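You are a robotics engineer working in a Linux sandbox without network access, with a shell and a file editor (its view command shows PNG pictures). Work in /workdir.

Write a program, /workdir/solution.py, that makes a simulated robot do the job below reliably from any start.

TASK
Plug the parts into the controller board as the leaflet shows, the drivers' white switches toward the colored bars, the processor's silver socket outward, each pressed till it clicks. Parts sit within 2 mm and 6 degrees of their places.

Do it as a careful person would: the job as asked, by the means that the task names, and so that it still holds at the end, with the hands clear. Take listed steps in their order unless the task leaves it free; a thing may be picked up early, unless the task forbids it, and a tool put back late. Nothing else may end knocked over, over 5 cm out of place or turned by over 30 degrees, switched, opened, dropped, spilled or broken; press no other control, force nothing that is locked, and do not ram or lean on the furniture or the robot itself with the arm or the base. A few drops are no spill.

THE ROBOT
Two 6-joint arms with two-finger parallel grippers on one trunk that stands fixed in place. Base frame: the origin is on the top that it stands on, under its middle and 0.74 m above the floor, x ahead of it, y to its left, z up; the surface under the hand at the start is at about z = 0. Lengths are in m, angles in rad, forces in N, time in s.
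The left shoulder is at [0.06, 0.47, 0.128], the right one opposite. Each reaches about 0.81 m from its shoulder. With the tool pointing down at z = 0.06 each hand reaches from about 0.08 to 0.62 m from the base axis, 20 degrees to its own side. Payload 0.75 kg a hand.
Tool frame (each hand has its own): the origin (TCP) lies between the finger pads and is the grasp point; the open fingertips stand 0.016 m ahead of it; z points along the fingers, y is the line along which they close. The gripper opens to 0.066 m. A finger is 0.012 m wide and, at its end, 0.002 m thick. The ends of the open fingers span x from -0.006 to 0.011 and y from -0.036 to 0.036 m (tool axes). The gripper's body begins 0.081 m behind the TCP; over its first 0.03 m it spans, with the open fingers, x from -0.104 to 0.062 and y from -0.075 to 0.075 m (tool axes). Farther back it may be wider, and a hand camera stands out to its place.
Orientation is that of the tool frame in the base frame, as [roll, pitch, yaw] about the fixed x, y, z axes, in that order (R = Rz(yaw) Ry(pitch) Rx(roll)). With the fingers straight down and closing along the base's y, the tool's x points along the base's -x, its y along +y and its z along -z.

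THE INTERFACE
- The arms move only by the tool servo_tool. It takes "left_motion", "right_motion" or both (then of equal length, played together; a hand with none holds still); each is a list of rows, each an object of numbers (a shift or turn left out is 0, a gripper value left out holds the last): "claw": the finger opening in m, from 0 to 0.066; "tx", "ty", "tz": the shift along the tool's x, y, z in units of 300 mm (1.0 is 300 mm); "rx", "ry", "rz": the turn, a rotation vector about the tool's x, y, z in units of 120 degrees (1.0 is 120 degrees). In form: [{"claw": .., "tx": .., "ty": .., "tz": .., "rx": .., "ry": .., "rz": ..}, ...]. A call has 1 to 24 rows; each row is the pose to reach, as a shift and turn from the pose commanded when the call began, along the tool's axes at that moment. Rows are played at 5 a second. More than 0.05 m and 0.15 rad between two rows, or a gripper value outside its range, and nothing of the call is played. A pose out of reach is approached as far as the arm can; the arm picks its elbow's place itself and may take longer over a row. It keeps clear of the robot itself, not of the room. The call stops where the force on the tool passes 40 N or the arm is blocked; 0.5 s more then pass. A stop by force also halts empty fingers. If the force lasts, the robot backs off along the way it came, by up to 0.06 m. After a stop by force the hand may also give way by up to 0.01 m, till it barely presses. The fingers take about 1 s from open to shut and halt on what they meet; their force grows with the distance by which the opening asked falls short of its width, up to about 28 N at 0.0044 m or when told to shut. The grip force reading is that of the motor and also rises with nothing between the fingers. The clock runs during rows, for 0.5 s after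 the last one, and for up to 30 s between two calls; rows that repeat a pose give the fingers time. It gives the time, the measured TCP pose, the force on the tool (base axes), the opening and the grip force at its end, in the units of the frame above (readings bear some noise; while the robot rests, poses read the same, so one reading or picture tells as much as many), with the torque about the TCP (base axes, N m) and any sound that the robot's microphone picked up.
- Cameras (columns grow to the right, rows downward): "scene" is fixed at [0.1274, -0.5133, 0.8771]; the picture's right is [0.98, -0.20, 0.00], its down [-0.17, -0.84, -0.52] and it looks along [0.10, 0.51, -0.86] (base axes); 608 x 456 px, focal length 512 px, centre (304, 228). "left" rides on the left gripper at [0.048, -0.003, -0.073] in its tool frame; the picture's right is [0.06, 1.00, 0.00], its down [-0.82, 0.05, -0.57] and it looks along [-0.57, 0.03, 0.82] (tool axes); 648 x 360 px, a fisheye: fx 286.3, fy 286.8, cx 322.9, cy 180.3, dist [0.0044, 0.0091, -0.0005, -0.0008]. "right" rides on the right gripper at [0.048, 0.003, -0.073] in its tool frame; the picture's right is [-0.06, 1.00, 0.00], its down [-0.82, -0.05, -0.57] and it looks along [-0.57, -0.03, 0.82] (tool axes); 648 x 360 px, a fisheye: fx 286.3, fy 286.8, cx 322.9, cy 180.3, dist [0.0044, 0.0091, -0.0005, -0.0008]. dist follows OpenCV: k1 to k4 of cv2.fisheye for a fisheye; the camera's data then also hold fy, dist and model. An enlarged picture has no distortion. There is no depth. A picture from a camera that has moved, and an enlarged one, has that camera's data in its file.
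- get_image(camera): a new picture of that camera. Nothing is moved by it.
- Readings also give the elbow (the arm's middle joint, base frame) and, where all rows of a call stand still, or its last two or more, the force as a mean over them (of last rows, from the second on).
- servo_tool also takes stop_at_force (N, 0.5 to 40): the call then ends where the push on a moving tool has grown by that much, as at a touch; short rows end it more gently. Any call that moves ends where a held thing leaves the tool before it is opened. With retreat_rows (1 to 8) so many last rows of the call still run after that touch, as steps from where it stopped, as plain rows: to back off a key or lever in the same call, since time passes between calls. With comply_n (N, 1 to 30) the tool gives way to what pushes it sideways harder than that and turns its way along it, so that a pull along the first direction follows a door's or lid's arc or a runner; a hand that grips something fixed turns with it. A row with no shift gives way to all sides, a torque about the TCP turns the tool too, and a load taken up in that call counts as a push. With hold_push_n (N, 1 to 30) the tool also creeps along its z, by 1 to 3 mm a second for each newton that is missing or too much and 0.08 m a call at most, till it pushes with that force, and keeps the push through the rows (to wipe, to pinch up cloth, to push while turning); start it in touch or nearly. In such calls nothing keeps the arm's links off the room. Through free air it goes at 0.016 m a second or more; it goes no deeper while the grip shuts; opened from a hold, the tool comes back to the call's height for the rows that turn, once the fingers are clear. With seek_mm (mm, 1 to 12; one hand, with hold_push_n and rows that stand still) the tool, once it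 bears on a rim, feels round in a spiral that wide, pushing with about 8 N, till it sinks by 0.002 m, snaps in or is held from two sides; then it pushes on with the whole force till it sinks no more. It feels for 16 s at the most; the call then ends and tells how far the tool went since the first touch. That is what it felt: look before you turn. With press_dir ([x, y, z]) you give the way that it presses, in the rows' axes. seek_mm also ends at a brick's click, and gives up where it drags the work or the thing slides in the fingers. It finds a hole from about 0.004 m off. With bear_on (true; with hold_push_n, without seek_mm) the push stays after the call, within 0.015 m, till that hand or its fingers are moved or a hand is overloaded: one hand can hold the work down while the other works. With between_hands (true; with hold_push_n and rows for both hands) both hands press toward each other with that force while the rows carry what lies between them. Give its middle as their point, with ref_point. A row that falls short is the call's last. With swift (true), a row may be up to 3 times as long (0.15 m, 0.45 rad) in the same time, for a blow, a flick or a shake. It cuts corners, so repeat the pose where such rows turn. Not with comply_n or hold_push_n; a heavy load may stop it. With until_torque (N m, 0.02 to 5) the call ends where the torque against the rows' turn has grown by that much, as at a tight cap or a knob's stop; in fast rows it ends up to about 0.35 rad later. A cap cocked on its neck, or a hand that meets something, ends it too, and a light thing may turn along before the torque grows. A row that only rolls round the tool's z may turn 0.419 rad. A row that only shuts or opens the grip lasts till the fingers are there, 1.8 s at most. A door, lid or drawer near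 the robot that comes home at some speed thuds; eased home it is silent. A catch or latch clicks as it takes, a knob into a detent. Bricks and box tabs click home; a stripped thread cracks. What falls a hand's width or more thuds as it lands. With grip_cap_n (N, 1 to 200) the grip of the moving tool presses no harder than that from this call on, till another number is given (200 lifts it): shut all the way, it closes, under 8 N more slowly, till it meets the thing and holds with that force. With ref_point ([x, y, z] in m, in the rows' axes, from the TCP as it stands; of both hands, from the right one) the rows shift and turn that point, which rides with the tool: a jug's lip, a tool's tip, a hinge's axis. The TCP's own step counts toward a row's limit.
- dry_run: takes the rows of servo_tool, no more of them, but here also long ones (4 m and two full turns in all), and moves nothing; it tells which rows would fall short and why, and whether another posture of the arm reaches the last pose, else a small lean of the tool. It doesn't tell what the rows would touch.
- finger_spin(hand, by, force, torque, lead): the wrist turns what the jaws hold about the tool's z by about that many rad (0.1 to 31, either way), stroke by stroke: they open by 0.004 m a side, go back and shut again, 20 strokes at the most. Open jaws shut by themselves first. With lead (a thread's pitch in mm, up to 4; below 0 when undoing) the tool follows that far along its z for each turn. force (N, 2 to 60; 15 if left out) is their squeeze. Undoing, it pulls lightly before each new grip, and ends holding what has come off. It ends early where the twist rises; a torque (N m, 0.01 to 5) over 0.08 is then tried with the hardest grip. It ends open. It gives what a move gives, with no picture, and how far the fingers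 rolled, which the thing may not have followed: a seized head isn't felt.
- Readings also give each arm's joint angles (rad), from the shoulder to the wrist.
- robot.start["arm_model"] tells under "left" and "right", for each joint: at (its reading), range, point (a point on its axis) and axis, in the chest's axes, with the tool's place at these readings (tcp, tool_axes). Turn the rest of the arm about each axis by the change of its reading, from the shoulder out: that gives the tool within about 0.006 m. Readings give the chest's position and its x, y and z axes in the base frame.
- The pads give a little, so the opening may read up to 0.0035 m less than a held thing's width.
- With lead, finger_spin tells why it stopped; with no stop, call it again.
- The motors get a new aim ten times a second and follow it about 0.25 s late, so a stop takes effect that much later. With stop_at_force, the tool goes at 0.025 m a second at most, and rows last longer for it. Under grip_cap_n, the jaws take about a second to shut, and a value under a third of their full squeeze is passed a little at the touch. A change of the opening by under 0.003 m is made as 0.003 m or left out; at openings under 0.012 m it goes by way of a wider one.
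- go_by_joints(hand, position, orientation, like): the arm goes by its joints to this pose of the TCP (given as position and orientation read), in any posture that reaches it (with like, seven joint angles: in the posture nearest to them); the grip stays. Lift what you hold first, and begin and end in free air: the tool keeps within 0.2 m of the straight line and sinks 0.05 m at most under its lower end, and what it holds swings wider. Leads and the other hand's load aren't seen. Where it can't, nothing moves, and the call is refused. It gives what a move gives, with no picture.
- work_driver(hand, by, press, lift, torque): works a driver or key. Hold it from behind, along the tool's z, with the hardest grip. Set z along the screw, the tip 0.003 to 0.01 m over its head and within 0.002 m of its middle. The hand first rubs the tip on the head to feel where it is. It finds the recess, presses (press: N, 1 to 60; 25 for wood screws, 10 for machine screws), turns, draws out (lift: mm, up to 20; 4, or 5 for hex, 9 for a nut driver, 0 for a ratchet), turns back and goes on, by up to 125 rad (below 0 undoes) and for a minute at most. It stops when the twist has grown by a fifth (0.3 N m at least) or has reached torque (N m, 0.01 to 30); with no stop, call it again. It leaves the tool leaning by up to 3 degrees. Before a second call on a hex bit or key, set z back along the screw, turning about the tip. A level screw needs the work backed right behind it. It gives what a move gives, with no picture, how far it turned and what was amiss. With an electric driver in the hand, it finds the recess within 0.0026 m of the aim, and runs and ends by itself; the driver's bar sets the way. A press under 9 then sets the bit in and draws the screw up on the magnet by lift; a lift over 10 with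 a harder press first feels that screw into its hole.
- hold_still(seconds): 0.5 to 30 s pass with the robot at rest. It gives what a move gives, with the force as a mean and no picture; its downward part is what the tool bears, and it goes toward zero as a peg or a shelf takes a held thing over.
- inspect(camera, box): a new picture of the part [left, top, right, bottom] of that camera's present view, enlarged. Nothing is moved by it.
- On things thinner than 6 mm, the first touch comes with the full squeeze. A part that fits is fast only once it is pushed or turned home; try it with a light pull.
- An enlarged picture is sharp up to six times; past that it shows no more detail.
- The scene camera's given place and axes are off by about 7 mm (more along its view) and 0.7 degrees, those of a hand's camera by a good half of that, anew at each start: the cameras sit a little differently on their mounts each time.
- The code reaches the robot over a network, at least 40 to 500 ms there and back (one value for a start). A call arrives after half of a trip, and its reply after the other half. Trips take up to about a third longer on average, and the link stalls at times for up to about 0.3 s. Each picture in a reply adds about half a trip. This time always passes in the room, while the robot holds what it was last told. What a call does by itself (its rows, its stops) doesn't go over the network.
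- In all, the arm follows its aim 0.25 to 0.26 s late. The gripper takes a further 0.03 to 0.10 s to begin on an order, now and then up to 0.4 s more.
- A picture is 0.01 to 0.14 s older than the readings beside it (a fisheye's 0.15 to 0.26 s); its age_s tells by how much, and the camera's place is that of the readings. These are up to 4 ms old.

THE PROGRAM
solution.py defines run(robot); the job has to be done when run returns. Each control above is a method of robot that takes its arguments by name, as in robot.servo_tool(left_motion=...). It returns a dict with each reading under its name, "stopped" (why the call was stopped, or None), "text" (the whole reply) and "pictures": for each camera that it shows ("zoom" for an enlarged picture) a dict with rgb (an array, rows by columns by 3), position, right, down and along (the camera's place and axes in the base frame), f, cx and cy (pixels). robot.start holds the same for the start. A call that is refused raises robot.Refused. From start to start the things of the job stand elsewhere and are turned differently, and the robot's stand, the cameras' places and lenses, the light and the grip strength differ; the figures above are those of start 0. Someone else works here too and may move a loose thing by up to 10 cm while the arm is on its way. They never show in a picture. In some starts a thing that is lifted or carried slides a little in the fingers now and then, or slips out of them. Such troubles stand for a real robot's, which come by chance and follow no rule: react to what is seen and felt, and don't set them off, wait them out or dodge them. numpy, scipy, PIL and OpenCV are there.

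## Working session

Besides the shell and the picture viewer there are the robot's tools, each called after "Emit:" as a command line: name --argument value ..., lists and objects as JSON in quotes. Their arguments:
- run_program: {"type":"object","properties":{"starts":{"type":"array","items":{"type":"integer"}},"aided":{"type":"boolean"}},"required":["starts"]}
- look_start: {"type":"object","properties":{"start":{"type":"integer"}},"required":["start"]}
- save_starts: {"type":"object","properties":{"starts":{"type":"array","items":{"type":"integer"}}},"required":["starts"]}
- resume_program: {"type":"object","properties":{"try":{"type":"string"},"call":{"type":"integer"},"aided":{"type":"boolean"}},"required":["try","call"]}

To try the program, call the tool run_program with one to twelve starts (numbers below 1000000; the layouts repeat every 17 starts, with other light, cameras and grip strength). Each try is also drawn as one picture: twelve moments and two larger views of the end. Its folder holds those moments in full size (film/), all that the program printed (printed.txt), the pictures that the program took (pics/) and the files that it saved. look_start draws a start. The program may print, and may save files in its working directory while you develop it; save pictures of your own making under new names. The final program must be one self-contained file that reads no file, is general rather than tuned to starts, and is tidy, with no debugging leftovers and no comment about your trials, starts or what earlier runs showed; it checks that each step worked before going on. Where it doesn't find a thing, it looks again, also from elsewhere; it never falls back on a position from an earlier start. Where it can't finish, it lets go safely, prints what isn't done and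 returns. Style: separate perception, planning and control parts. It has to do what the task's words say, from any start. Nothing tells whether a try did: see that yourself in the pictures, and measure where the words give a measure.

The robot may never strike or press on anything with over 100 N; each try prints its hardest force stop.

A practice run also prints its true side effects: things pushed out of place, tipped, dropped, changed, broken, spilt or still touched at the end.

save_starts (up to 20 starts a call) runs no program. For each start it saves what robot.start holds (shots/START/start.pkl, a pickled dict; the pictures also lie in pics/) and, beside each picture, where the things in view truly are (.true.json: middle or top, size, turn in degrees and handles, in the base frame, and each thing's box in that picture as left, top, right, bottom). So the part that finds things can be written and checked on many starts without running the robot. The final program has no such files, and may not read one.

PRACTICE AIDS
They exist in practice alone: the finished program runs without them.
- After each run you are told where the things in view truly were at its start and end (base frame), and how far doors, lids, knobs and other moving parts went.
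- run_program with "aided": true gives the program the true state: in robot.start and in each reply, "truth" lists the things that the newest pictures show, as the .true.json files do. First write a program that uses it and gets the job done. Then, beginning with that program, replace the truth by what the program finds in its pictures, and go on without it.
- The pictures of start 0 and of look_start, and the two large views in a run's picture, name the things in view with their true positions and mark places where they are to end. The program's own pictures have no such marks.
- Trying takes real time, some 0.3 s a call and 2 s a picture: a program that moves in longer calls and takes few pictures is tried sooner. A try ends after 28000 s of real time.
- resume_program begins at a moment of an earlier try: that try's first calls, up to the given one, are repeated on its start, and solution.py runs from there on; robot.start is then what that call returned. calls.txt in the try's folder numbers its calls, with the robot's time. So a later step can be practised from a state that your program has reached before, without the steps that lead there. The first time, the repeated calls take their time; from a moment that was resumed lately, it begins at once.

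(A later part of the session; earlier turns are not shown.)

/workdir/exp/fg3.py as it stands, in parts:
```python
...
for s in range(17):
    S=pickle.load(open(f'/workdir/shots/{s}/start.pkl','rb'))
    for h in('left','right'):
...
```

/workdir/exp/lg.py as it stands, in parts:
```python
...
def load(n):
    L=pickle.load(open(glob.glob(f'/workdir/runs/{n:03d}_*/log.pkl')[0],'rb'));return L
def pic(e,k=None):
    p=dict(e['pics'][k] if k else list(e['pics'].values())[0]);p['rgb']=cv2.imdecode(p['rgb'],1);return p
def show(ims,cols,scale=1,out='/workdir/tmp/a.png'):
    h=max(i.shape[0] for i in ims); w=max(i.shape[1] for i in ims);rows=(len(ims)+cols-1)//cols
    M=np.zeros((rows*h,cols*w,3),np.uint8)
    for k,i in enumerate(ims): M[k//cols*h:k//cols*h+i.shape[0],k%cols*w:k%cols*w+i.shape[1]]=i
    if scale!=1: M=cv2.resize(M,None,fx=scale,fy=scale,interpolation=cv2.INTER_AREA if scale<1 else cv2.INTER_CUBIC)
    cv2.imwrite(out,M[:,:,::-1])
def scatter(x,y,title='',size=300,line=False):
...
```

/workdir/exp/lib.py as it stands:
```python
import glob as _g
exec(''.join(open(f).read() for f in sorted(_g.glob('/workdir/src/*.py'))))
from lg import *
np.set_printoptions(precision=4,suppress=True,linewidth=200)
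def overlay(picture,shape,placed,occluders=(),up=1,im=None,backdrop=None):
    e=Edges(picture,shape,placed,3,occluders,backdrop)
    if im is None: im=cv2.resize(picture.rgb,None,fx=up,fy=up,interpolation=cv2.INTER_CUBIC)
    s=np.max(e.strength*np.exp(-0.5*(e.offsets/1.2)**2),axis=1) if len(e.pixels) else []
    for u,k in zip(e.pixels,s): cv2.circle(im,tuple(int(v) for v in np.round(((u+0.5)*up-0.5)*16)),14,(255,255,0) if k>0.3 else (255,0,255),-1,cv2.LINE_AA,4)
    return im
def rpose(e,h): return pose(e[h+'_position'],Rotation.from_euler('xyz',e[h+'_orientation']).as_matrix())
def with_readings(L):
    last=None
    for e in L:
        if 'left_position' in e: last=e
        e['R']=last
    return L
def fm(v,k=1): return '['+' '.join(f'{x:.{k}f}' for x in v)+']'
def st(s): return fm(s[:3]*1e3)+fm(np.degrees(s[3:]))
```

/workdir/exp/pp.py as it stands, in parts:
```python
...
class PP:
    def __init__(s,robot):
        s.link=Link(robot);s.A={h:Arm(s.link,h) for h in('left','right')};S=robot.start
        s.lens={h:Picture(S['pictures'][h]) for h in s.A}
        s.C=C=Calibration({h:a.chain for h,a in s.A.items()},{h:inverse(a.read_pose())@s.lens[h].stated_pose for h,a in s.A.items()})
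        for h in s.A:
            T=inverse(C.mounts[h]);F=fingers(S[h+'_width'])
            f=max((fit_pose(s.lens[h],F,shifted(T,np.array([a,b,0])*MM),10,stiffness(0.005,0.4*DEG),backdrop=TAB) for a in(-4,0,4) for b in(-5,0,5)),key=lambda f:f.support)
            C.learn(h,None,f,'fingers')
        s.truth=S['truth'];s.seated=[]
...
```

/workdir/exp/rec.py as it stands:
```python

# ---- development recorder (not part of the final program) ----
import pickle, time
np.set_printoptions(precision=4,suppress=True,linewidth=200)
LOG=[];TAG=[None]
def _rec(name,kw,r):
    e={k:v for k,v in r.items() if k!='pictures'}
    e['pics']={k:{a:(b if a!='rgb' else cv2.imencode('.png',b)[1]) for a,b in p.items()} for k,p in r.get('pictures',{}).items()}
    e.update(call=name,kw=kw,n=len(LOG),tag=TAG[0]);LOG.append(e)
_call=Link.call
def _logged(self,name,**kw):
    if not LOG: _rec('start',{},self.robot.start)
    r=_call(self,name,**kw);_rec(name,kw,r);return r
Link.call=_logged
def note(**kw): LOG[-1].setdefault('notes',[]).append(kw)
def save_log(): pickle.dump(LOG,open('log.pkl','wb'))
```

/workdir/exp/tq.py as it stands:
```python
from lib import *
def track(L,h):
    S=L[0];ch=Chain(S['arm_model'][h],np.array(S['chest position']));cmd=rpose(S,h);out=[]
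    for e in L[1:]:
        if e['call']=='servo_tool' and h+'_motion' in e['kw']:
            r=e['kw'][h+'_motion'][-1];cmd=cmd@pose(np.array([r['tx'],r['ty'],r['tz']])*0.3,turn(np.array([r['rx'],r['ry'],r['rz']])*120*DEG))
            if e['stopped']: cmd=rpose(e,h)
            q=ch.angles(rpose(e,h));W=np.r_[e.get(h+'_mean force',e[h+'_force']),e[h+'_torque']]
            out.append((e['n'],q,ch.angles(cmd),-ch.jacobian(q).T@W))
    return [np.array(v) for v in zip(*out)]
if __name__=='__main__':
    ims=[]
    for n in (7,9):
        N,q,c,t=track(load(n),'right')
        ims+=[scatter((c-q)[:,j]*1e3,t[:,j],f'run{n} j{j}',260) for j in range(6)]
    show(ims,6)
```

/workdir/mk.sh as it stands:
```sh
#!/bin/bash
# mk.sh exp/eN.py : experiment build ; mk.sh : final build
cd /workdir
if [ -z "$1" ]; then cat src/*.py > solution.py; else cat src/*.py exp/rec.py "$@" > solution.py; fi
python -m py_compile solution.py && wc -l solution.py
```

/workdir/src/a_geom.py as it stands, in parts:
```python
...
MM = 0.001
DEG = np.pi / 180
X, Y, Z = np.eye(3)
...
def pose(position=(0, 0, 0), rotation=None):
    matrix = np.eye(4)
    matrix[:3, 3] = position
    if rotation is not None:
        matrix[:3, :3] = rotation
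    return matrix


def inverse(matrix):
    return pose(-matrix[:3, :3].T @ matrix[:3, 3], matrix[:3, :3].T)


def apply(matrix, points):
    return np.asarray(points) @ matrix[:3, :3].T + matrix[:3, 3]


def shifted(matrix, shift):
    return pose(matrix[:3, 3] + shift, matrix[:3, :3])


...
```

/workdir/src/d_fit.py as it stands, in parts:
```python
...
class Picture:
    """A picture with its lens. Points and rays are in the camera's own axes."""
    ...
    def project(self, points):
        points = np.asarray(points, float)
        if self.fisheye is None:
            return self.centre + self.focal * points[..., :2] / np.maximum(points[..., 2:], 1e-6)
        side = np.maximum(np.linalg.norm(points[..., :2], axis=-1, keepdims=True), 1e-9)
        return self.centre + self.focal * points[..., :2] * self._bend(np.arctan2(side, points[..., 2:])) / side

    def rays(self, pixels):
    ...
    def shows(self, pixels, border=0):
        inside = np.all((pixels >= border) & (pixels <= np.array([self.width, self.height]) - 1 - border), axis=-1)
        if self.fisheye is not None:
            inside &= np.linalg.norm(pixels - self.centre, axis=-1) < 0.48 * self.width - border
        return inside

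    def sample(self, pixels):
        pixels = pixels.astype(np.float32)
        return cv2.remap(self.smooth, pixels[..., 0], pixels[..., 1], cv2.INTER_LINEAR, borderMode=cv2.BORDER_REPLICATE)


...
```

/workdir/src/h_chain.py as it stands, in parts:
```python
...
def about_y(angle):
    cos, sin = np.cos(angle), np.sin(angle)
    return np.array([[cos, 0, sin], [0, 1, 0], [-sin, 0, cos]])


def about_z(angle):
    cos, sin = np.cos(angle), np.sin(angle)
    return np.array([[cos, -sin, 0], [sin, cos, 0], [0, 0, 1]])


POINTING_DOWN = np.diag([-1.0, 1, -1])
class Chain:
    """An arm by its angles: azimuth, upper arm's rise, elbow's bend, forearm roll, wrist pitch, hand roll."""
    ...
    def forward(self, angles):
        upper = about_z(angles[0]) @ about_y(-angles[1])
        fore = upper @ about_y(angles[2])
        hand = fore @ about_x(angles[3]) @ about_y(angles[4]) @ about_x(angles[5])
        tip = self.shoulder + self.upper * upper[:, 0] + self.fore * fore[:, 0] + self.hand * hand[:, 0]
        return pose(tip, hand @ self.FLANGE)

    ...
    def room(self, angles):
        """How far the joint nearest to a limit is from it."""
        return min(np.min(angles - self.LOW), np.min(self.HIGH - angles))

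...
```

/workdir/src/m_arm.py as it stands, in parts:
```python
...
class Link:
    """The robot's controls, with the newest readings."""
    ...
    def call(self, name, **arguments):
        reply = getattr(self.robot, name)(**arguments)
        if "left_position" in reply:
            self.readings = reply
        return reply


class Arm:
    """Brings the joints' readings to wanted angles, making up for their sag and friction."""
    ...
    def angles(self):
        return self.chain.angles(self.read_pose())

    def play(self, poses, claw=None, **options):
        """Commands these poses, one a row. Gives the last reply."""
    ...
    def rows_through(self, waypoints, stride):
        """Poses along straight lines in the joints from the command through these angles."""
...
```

Emit:
run_program --starts '[2]' --aided true

```text
start 2: the program ran to its end; ended at 295 s after 276 calls; force stops 0; side effects: none; picture: runs/010_start2/film.png
truly, at the start (base frame, m): blue stepper driver middle [0.475, 0.295, 0.014], turned -124.0 degrees; green terminal block middle [0.364, -0.186, 0.011], turned -124.0 degrees; blue stepper driver middle [0.545, 0.357, 0.014], turned -21.0 degrees; green terminal block middle [0.46, -0.085, 0.011], turned -120.0 degrees; blue stepper driver middle [0.098, 0.064, 0.014], turned -60.0 degrees; green terminal block middle [0.149, -0.206, 0.011], turned -41.0 degrees; gold stepper driver middle [0.408, 0.279, 0.011], turned -66.0 degrees; green terminal block middle [0.357, -0.231, 0.011], turned 98.0 degrees; gold stepper driver middle [0.341, 0.314, 0.011], turned -29.0 degrees; green terminal block middle [0.57, -0.257, 0.011], turned 159.0 degrees; gold stepper driver middle [0.198, 0.108, 0.011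], turned -103.0 degrees; green terminal block middle [0.526, -0.265, 0.011], turned -119.0 degrees; red processor module middle [0.169, 0.293, 0.012], turned 88.0 degrees; black relay middle [0.267, -0.23, 0.018], turned 171.0 degrees; red fuse middle [0.129, -0.038, 0.002], turned 102.0 degrees; yellow fuse middle [0.23, 0.227, 0.002], turned 54.0 degrees
truly, at the end (base frame, m): blue stepper driver middle [0.475, 0.295, 0.014], turned -124.0 degrees; green terminal block middle [0.364, -0.186, 0.011], turned -124.0 degrees; blue stepper driver middle [0.545, 0.357, 0.014], turned -21.0 degrees; green terminal block middle [0.46, -0.085, 0.011], turned -120.0 degrees; blue stepper driver middle [0.098, 0.064, 0.014], turned -60.0 degrees; green terminal block middle [0.149, -0.206, 0.011], turned -41.0 degrees; gold stepper driver middle [0.408, 0.279, 0.011], turned -66.0 degrees; green terminal block middle [0.357, -0.231, 0.011], turned 98.0 degrees; gold stepper driver middle [0.341, 0.314, 0.011], turned -29.0 degrees; green terminal block middle [0.57, -0.257, 0.011], turned 159.0 degrees; gold stepper driver middle [0.198, 0.108, 0.011], turned -103.0 degrees; green terminal block middle [0.526, -0.265, 0.011], turned -119.0 degrees; red processor module middle [0.169, 0.293, 0.012], turned 88.0 degrees; black relay middle [0.267, -0.23, 0.018], turned 171.0 degrees; red fuse middle [0.129, -0.038, 0.002], turned 102.0 degrees; yellow fuse middle [0.23, 0.227, 0.002], turned 54.0 degrees
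```

```bash
cd /workdir/exp; rm -f ../tmp/a.png; cat > t7.py <<'EOF'
from tq import *
L=load(10);N,q,c,t=track(L,'right');tags=np.array([str(L[n]['tag']) for n in N]);ch=Chain(L[0]['arm_model']['right'],np.array(L[0]['chest position']))
ims=[]
for j in range(6):
    m=np.flatnonzero(tags==f'j{j}');ims.append(scatter((c[m,j]-c[0,j])*1e3,(q[m,j]-c[0,j])*1e3,f'j{j}',300,True))
    print(j,'others range',fm(np.ptp(q[m],axis=0)*1e3))
P=np.array([ch.forward(v)[:3,3] for v in q])*1e3;Cc=np.array([ch.forward(v)[:3,3] for v in c])*1e3
for k in range(3):
    m=np.flatnonzero(tags==f'c{k}')
    for o in range(3):
        if o==k or k==2 or (k,o)in((0,1),(1,0)): ims.append(scatter(Cc[m,k]-Cc[0,k],P[m,o]-Cc[0,o],f'cmd{k} meas{o}',300,True))
for i in np.flatnonzero(tags=='rep'): print(fm(Cc[i]-Cc[0]),fm(P[i]-Cc[i],2),fm((c[i]-q[i])*1e3))
show(ims,5)
EOF
python t7.py
```

```text
0 others range [29.5 9.0 5.7 7.0 9.2 9.3]
1 others range [2.4 24.1 6.6 4.6 13.8 3.4]
2 others range [0.8 9.9 19.6 2.0 17.0 1.8]
3 others range [1.2 2.5 4.6 20.7 10.3 2.4]
4 others range [1.4 3.2 6.2 9.1 26.2 2.5]
5 others range [1.7 2.8 5.6 5.6 12.8 22.7]
[0.0 0.0 -0.0] [-1.80 2.30 -1.00] [-5.8 7.9 10.4 1.4 -6.5 -11.5]
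[0.0 0.0 -0.0] [-1.40 2.10 -0.60] [-4.9 7.7 11.5 1.4 -7.7 -10.6]
[0.0 0.0 -0.0] [-1.00 2.80 0.80] [-4.9 7.5 15.9 1.2 -9.5 -10.6]
[0.3 0.0 -0.0] [-1.00 1.90 0.30] [-4.6 5.9 11.4 2.7 -7.9 -10.6]
[0.6 0.0 -0.0] [-1.10 2.40 1.00] [-4.7 5.8 13.6 1.2 -8.9 -10.3]
[0.9 0.0 -0.0] [-0.40 1.40 0.50] [-2.5 4.3 9.2 1.2 -6.0 -8.2]
[1.2 0.0 -0.0] [-0.80 2.30 1.60] [-4.9 4.9 14.1 3.3 -9.4 -11.0]
[1.5 0.0 -0.0] [-0.20 2.30 2.20] [-3.9 3.5 13.6 3.2 -7.5 -9.9]
[1.8 0.0 -0.0] [-1.10 1.80 0.60] [-4.9 3.4 8.1 3.3 -4.9 -11.0]
[2.1 0.0 -0.0] [-0.60 2.10 2.20] [-3.8 3.1 13.0 1.8 -8.8 -9.6]
```

View /workdir/tmp/a.png

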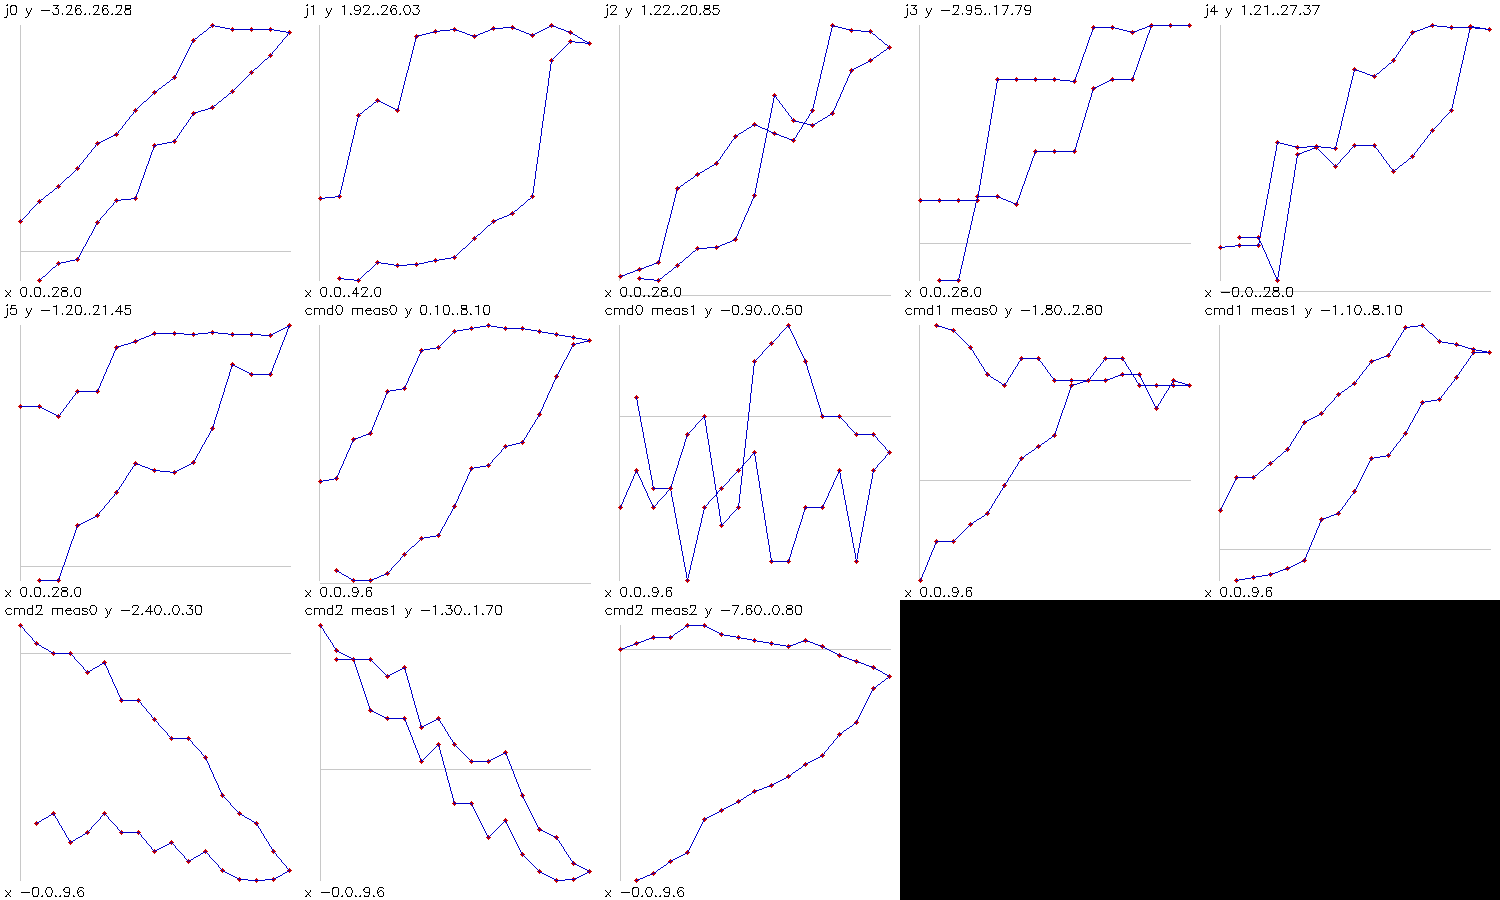

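```bash
cd /workdir; cat > exp/e7.py <<'EOF'
def run(robot):
    link=Link(robot);A={s:Arm(link,s) for s in('left','right')};R=A['right']
    def go(a,T,claw=None):
        q=a.chain.angles(T);ps=a.rows_through([q],0.04);return a.play(ps+ps[-1:]*4,claw)
    def dith(G): R.play([G@pose(rotation=about_z(0.025)),G,G])
    try:
        go(A['left'],pose([0.3,0.4,0.25],POINTING_DOWN))
        T=pose([0.33,-0.03,0.075],about_z(0.3)@POINTING_DOWN);go(R,T);q0=R.chain.angles(T)
        for j in range(6):
            TAG[0]=f'j{j}'
            for v in list(range(1,15))+list(range(13,-1,-1)):
                q=q0.copy();q[j]+=v*0.001*[1.2,3,2,1.2,1.2,2][j];dith(R.chain.forward(q))
        for k,ax in enumerate(np.eye(3)[:2]):
            TAG[0]=f'c{k}'
            for v in list(range(1,17))+list(range(15,-1,-1)): dith(shifted(T,ax*v*0.0005))
        TAG[0]='rep'
        for d in (0,0,0,0.3,0.6,0.9,1.2,1.5,1.8,2.1):
            G=shifted(T,[d*MM,0,0]);R.play([shifted(G,np.array([-6,6,18])*MM*s) for s in(1,1,1,1,0.75,0.5,0.25)]+[G@pose(rotation=about_z(0.025)),G,G,G])
    finally: save_log()
EOF
./mk.sh exp/e7.py
```

```text
836 solution.py
```

Emit:
run_program --starts '[2]' --aided true

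```text
start 2: the program ran to its end; ended at 310 s after 244 calls; force stops 0; side effects: none; picture: runs/011_start2/film.png
truly, at the start (base frame, m): blue stepper driver middle [0.475, 0.295, 0.014], turned -124.0 degrees; green terminal block middle [0.364, -0.186, 0.011], turned -124.0 degrees; blue stepper driver middle [0.545, 0.357, 0.014], turned -21.0 degrees; green terminal block middle [0.46, -0.085, 0.011], turned -120.0 degrees; blue stepper driver middle [0.098, 0.064, 0.014], turned -60.0 degrees; green terminal block middle [0.149, -0.206, 0.011], turned -41.0 degrees; gold stepper driver middle [0.408, 0.279, 0.011], turned -66.0 degrees; green terminal block middle [0.357, -0.231, 0.011], turned 98.0 degrees; gold stepper driver middle [0.341, 0.314, 0.011], turned -29.0 degrees; green terminal block middle [0.57, -0.257, 0.011], turned 159.0 degrees; gold stepper driver middle [0.198, 0.108, 0.011], turned -103.0 degrees; green terminal block middle [0.526, -0.265, 0.011], turned -119.0 degrees; red processor module middle [0.169, 0.293, 0.012], turned 88.0 degrees; black relay middle [0.267, -0.23, 0.018], turned 171.0 degrees; red fuse middle [0.129, -0.038, 0.002], turned 102.0 degrees; yellow fuse middle [0.23, 0.227, 0.002], turned 54.0 degrees
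truly, at the end (base frame, m): blue stepper driver middle [0.475, 0.295, 0.014], turned -124.0 degrees; green terminal block middle [0.364, -0.186, 0.011], turned -124.0 degrees; blue stepper driver middle [0.545, 0.357, 0.014], turned -21.0 degrees; green terminal block middle [0.46, -0.085, 0.011], turned -120.0 degrees; blue stepper driver middle [0.098, 0.064, 0.014], turned -60.0 degrees; green terminal block middle [0.149, -0.206, 0.011], turned -41.0 degrees; gold stepper driver middle [0.408, 0.279, 0.011], turned -66.0 degrees; green terminal block middle [0.357, -0.231, 0.011], turned 98.0 degrees; gold stepper driver middle [0.341, 0.314, 0.011], turned -29.0 degrees; green terminal block middle [0.57, -0.257, 0.011], turned 159.0 degrees; gold stepper driver middle [0.198, 0.108, 0.011], turned -103.0 degrees; green terminal block middle [0.526, -0.265, 0.011], turned -119.0 degrees; red processor module middle [0.169, 0.293, 0.012], turned 88.0 degrees; black relay middle [0.267, -0.23, 0.018], turned 171.0 degrees; red fuse middle [0.129, -0.038, 0.002], turned 102.0 degrees; yellow fuse middle [0.23, 0.227, 0.002], turned 54.0 degrees
```

```bash
cd /workdir/exp; rm -f ../tmp/a.png; sed -i 's/load(10)/load(11)/;s/^for k in range(3):/for k in range(2):/' t7.py; python t7.py
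```

```text
0 others range [17.0 9.7 4.9 5.2 10.5 8.5]
1 others range [1.5 28.7 9.8 5.3 12.0 6.0]
2 others range [1.2 9.2 22.5 4.5 13.2 8.3]
3 others range [1.3 2.8 4.5 19.3 12.0 7.5]
4 others range [1.0 2.1 5.5 3.5 23.3 9.4]
5 others range [1.2 2.9 8.1 4.4 14.4 27.4]
[0.0 0.0 0.0] [-1.10 2.00 -4.20] [-4.7 12.6 7.9 2.2 -1.3 -13.5]
[0.0 0.0 0.0] [-1.40 1.20 -3.70] [-6.0 8.7 2.7 6.5 0.3 -11.8]
[0.0 0.0 0.0] [-1.80 1.20 -5.00] [-4.7 7.6 -3.7 1.4 7.4 -11.4]
[0.3 0.0 -0.0] [-0.20 1.90 1.30] [-3.3 6.7 16.3 2.7 -12.0 -10.2]
[0.6 0.0 -0.0] [-0.70 1.90 -0.10] [-4.6 5.7 9.6 4.1 -4.9 -6.9]
[0.9 0.0 -0.0] [-0.70 2.10 0.70] [-4.2 4.7 10.6 2.6 -5.5 -8.2]
[1.2 0.0 -0.0] [-1.00 2.20 1.30] [-4.8 3.9 11.3 2.6 -7.0 -10.8]
[1.5 0.0 -0.0] [-0.60 1.60 0.40] [-3.6 3.4 7.4 2.6 -3.5 -7.5]
[1.8 0.0 -0.0] [-0.50 1.30 -0.10] [-3.4 2.5 4.0 3.3 -0.3 -7.4]
[2.1 0.0 -0.0] [-0.70 1.60 0.60] [-3.7 1.9 5.3 2.3 -1.5 -7.5]
```

View /workdir/tmp/a.png

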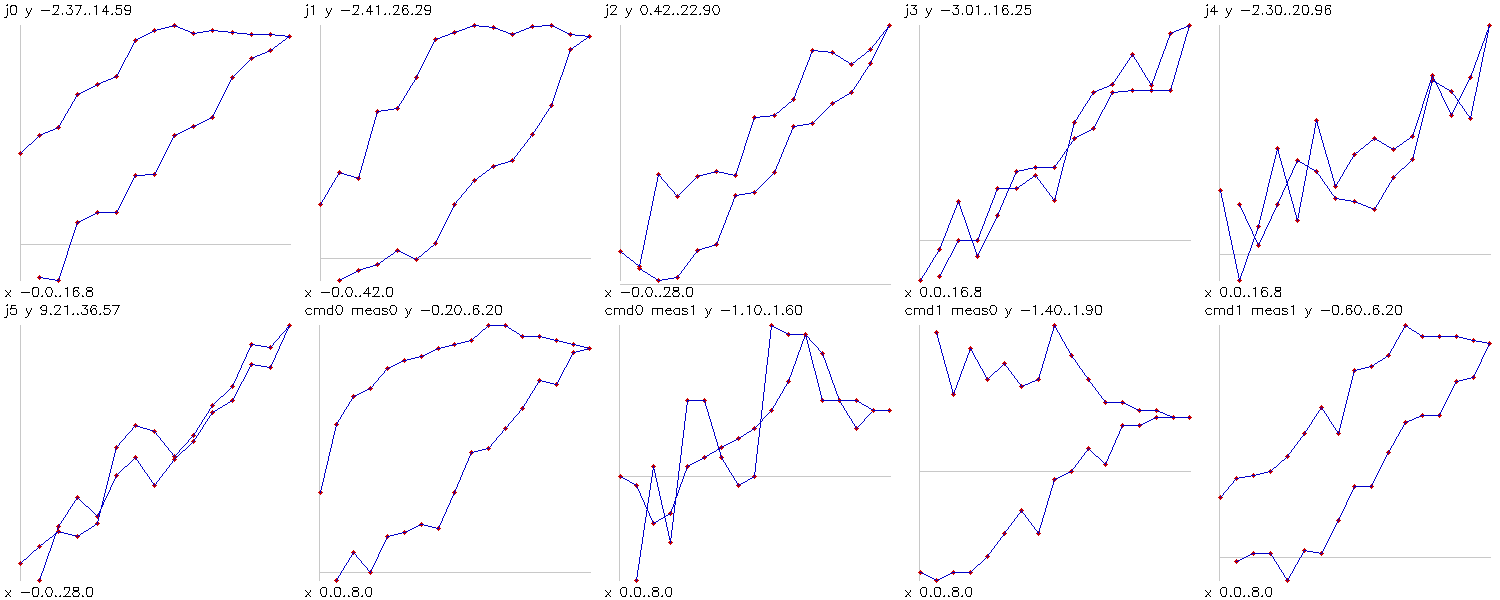

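```bash
cd /workdir/exp
rm -f ../tmp/a.png; python - <<'EOF'
from lib import *
L=load(7)
show([pic(e)['rgb'][::-1,::-1] if e['kw']['camera']!='scene' else pic(e)['rgb'] for e in L if e['tag']=='leaf' and e['call']=='get_image'],2,1)
EOF
```

```text
(no output)
```

View /workdir/tmp/a.png

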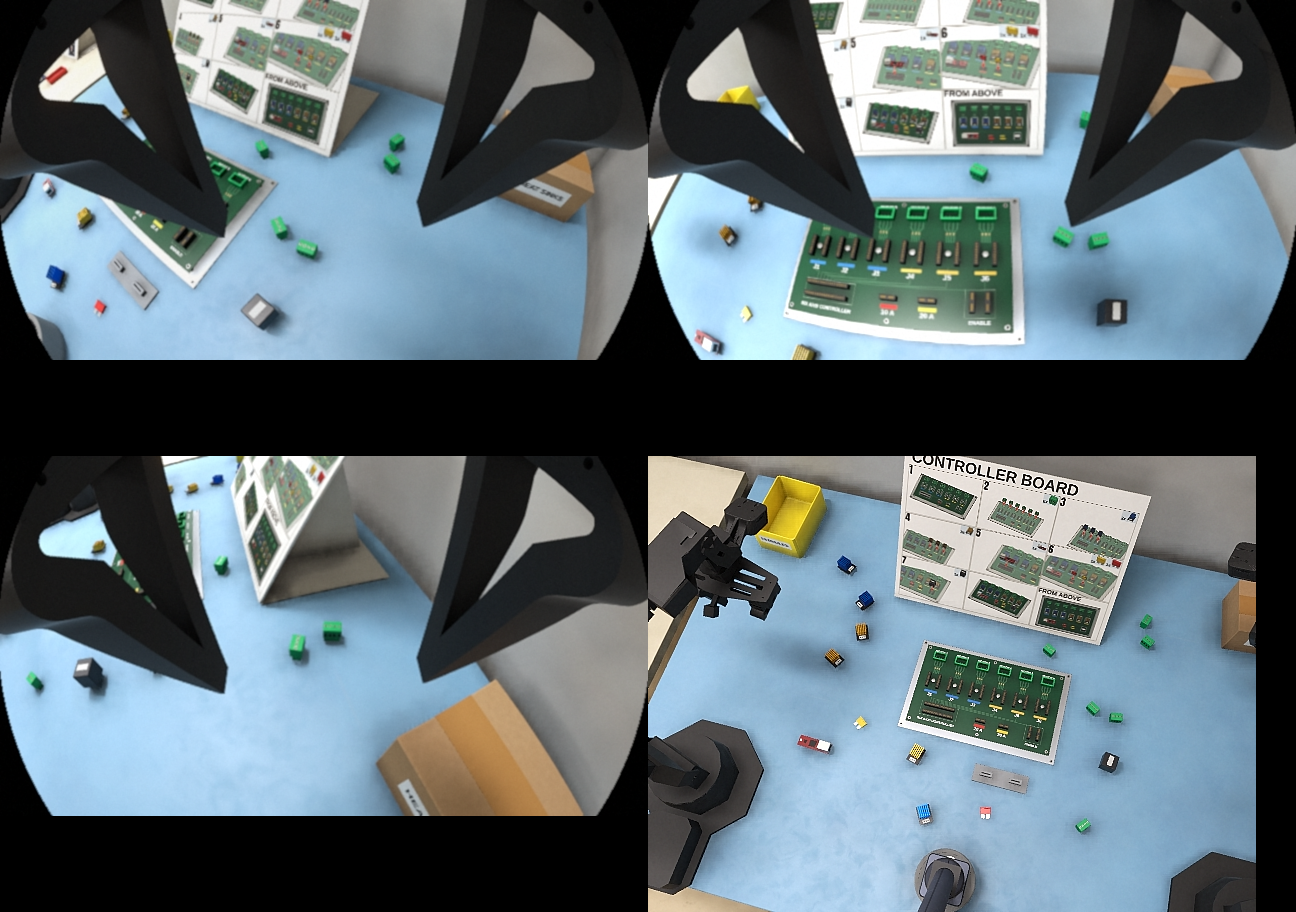

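```bash
cd /workdir/exp; rm -f ../tmp/a.png; python - <<'EOF'
from lib import *
import pickle
ims=[]
xs=np.arange(0.85,-0.1,-0.004);ys=np.arange(0.72,-0.72,-0.004)
G=xs[:,None,None]*X+ys[None,:,None]*Y
for s in range(17):
    S=pickle.load(open(f'/workdir/shots/{s}/start.pkl','rb'));p=Picture(S['pictures']['scene'])
    u=p.project(apply(inverse(p.stated_pose),G));im=(p.sample(u)*p.shows(u)[...,None]).astype(np.uint8)
    for x in np.arange(0,0.81,0.1):
        for y in np.arange(-0.7,0.71,0.1): cv2.circle(im,(int(round((0.72-y)/0.004)),int(round((0.85-x)/0.004))),1 if abs(y)>0.01 else 2,(255,0,255) if abs(x-0.5)>0.01 else (255,0,0),-1)
    cv2.putText(im,str(s),(3,15),0,0.5,(255,0,0),2);ims.append(im)
show(ims,4)
EOF
```

```text
(no output)
```

View /workdir/tmp/a.png

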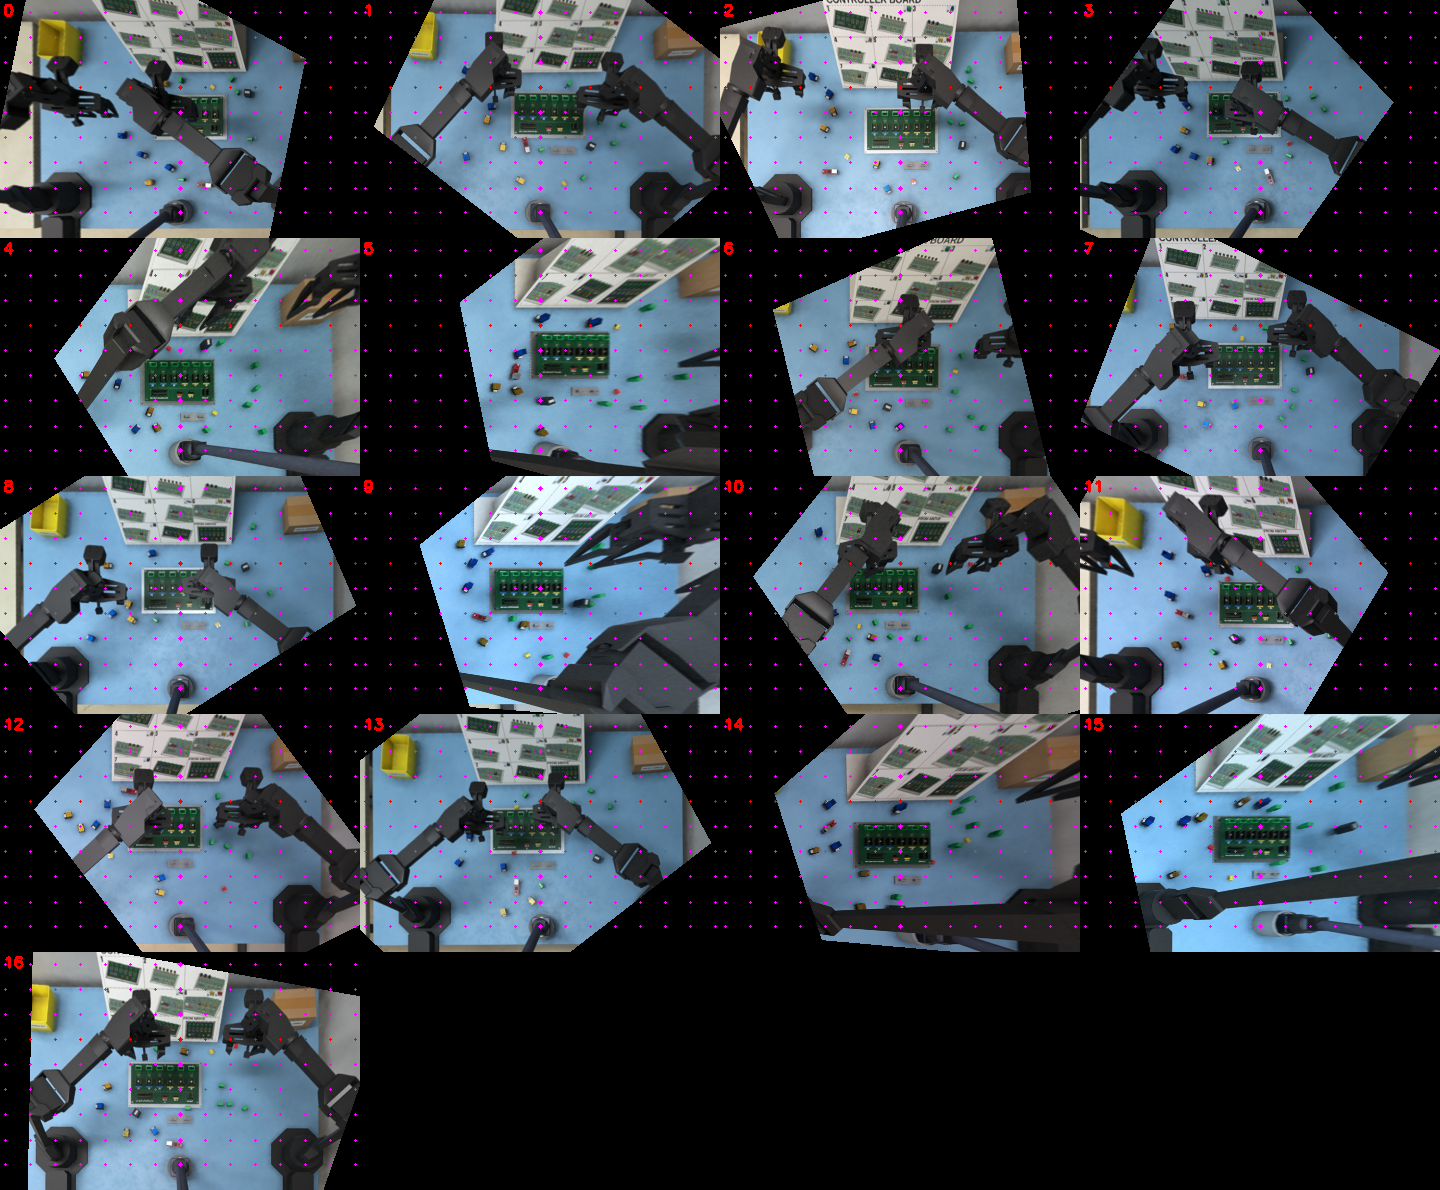

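```bash
cd /workdir/exp; python - <<'EOF'
from lib import *
L=load(7);p=Picture(pic([e for e in L if e['tag']=='leaf' and e['call']=='get_image'][-1]));C=p.stated_pose
ray=lambda u:C[:3,:3]@p.rays(np.array(u,float));o=C[:3,3]
a,b=[o-ray(u)*o[2]/ray(u)[2] for u in((247,140),(452,188))];r=ray((503,39));t=o+r*(b[1]-o[1])/r[1]
print(a,b,t,np.linalg.norm(a-b),np.linalg.norm(t-b),np.degrees(np.arctan2(t[0]-b[0],t[2])))
import pickle
for s in range(17):
    S=pickle.load(open(f'/workdir/shots/{s}/start.pkl','rb'));print(s,S['left_position'],S['right_position'],S['chest position'],np.round(S['left_joint angles'][-1]-S['left_joint angles'][0],2),end=' | ' if s%2==0 else '\n')
EOF
cd /workdir; cat > exp/e8.py <<'EOF'
def run(robot):
    link=Link(robot);A={s:Arm(link,s) for s in('left','right')}
    def go(a,T,claw=None):
        q=a.chain.angles(T);assert a.chain.room(q)>0,(q,T)
        ps=a.rows_through([q],0.04);return a.play(ps+ps[-1:]*3,claw)
    def tp(x,y,z,yaw=0,back=0): return pose([x,y,z],about_z(yaw*DEG)@about_y(back*DEG)@POINTING_DOWN)
    try:
        for h,s in(('left',1),('right',-1)): go(A[h],tp(0.30,0.47*s,0.2))
        for h,s in(('left',1),('right',-1)):
            for tag,T in (('over',tp(0.27,0.07*s,0.20,-10*s,0)),('cal',tp(0.33,0.04*s,0.12,-80*s,0)),('cal',tp(0.33,0.04*s,0.12,75*s,-15)),
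                      ('sv',tp(0.19,0.12*s,0.22,0,15)),('sv',tp(0.21,0.34*s,0.22,0,15)),('sv',tp(0.42,0.40*s,0.22,0,8)),('sv',tp(0.38,0.18*s,0.21,0,0))):
                TAG[0]=tag;go(A[h],T);link.call('inspect',camera=h,box=[162,0,486,180])
            go(A[h],tp(0.30,0.47*s,0.2))
    finally: save_log()
EOF
./mk.sh exp/e8.py
```

```text
[0.4995 0.2281 0.    ] [ 0.5004 -0.1921  0.    ] [ 0.6649 -0.1921  0.2464] 0.4202259698609956 0.2962248384699335 33.73001394750517
0 [0.3326, 0.117, 0.2134] [0.3227, -0.1407, 0.2141] [-0.0, -0.0001, 0.1279] -0.01 | 1 [0.376, 0.1818, 0.2135] [0.3296, -0.1225, 0.2134] [-0.0001, -0.0, 0.1282] -0.01
2 [0.366, 0.346, 0.2441] [0.3444, -0.0717, 0.2128] [-0.0001, 0.0001, 0.1279] -0.0 | 3 [0.3573, 0.2154, 0.2146] [0.2778, -0.0721, 0.2544] [-0.0001, -0.0, 0.1281] -0.01
4 [0.3384, 0.1004, 0.2135] [0.3182, -0.1539, 0.2736] [0.0001, -0.0, 0.128] -0.01 | 5 [0.2836, 0.0524, 0.2644] [0.3879, -0.3841, 0.2837] [0.0001, 0.0001, 0.128] -0.01
6 [0.3336, 0.1131, 0.2138] [0.3154, -0.1575, 0.2474] [-0.0001, -0.0, 0.1279] -0.01 | 7 [0.2714, 0.2285, 0.3159] [0.3468, -0.0574, 0.2125] [0.0002, 0.0001, 0.128] -0.0
8 [0.301, 0.1864, 0.2532] [0.3287, -0.1257, 0.2133] [0.0001, -0.0, 0.128] -0.01 | 9 [0.3281, 0.2605, 0.2866] [0.2852, -0.0419, 0.256] [0.0, -0.0, 0.128] -0.0
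10 [0.3344, 0.25, 0.2153] [0.3438, -0.074, 0.2126] [-0.0002, -0.0001, 0.1278] -0.01 | 11 [0.2917, 0.2013, 0.3045] [0.3458, -0.0614, 0.2129] [0.0, -0.0002, 0.1277] -0.0
12 [0.2934, 0.1985, 0.2763] [0.3362, -0.1023, 0.2135] [0.0, 0.0001, 0.1279] -0.0 | 13 [0.3195, 0.1506, 0.2139] [0.34, -0.0876, 0.2131] [-0.0002, -0.0002, 0.128] -0.01
14 [0.319, 0.153, 0.2804] [0.2731, -0.0918, 0.2744] [0.0001, 0.0, 0.1282] -0.01 | 15 [0.3047, 0.1804, 0.2626] [0.2827, -0.0542, 0.264] [-0.0001, -0.0, 0.1279] -0.0
16 [0.335, 0.1112, 0.2462] [0.3679, -0.1961, 0.2144] [-0.0, -0.0001, 0.128] -0.01 | 831 solution.py
```

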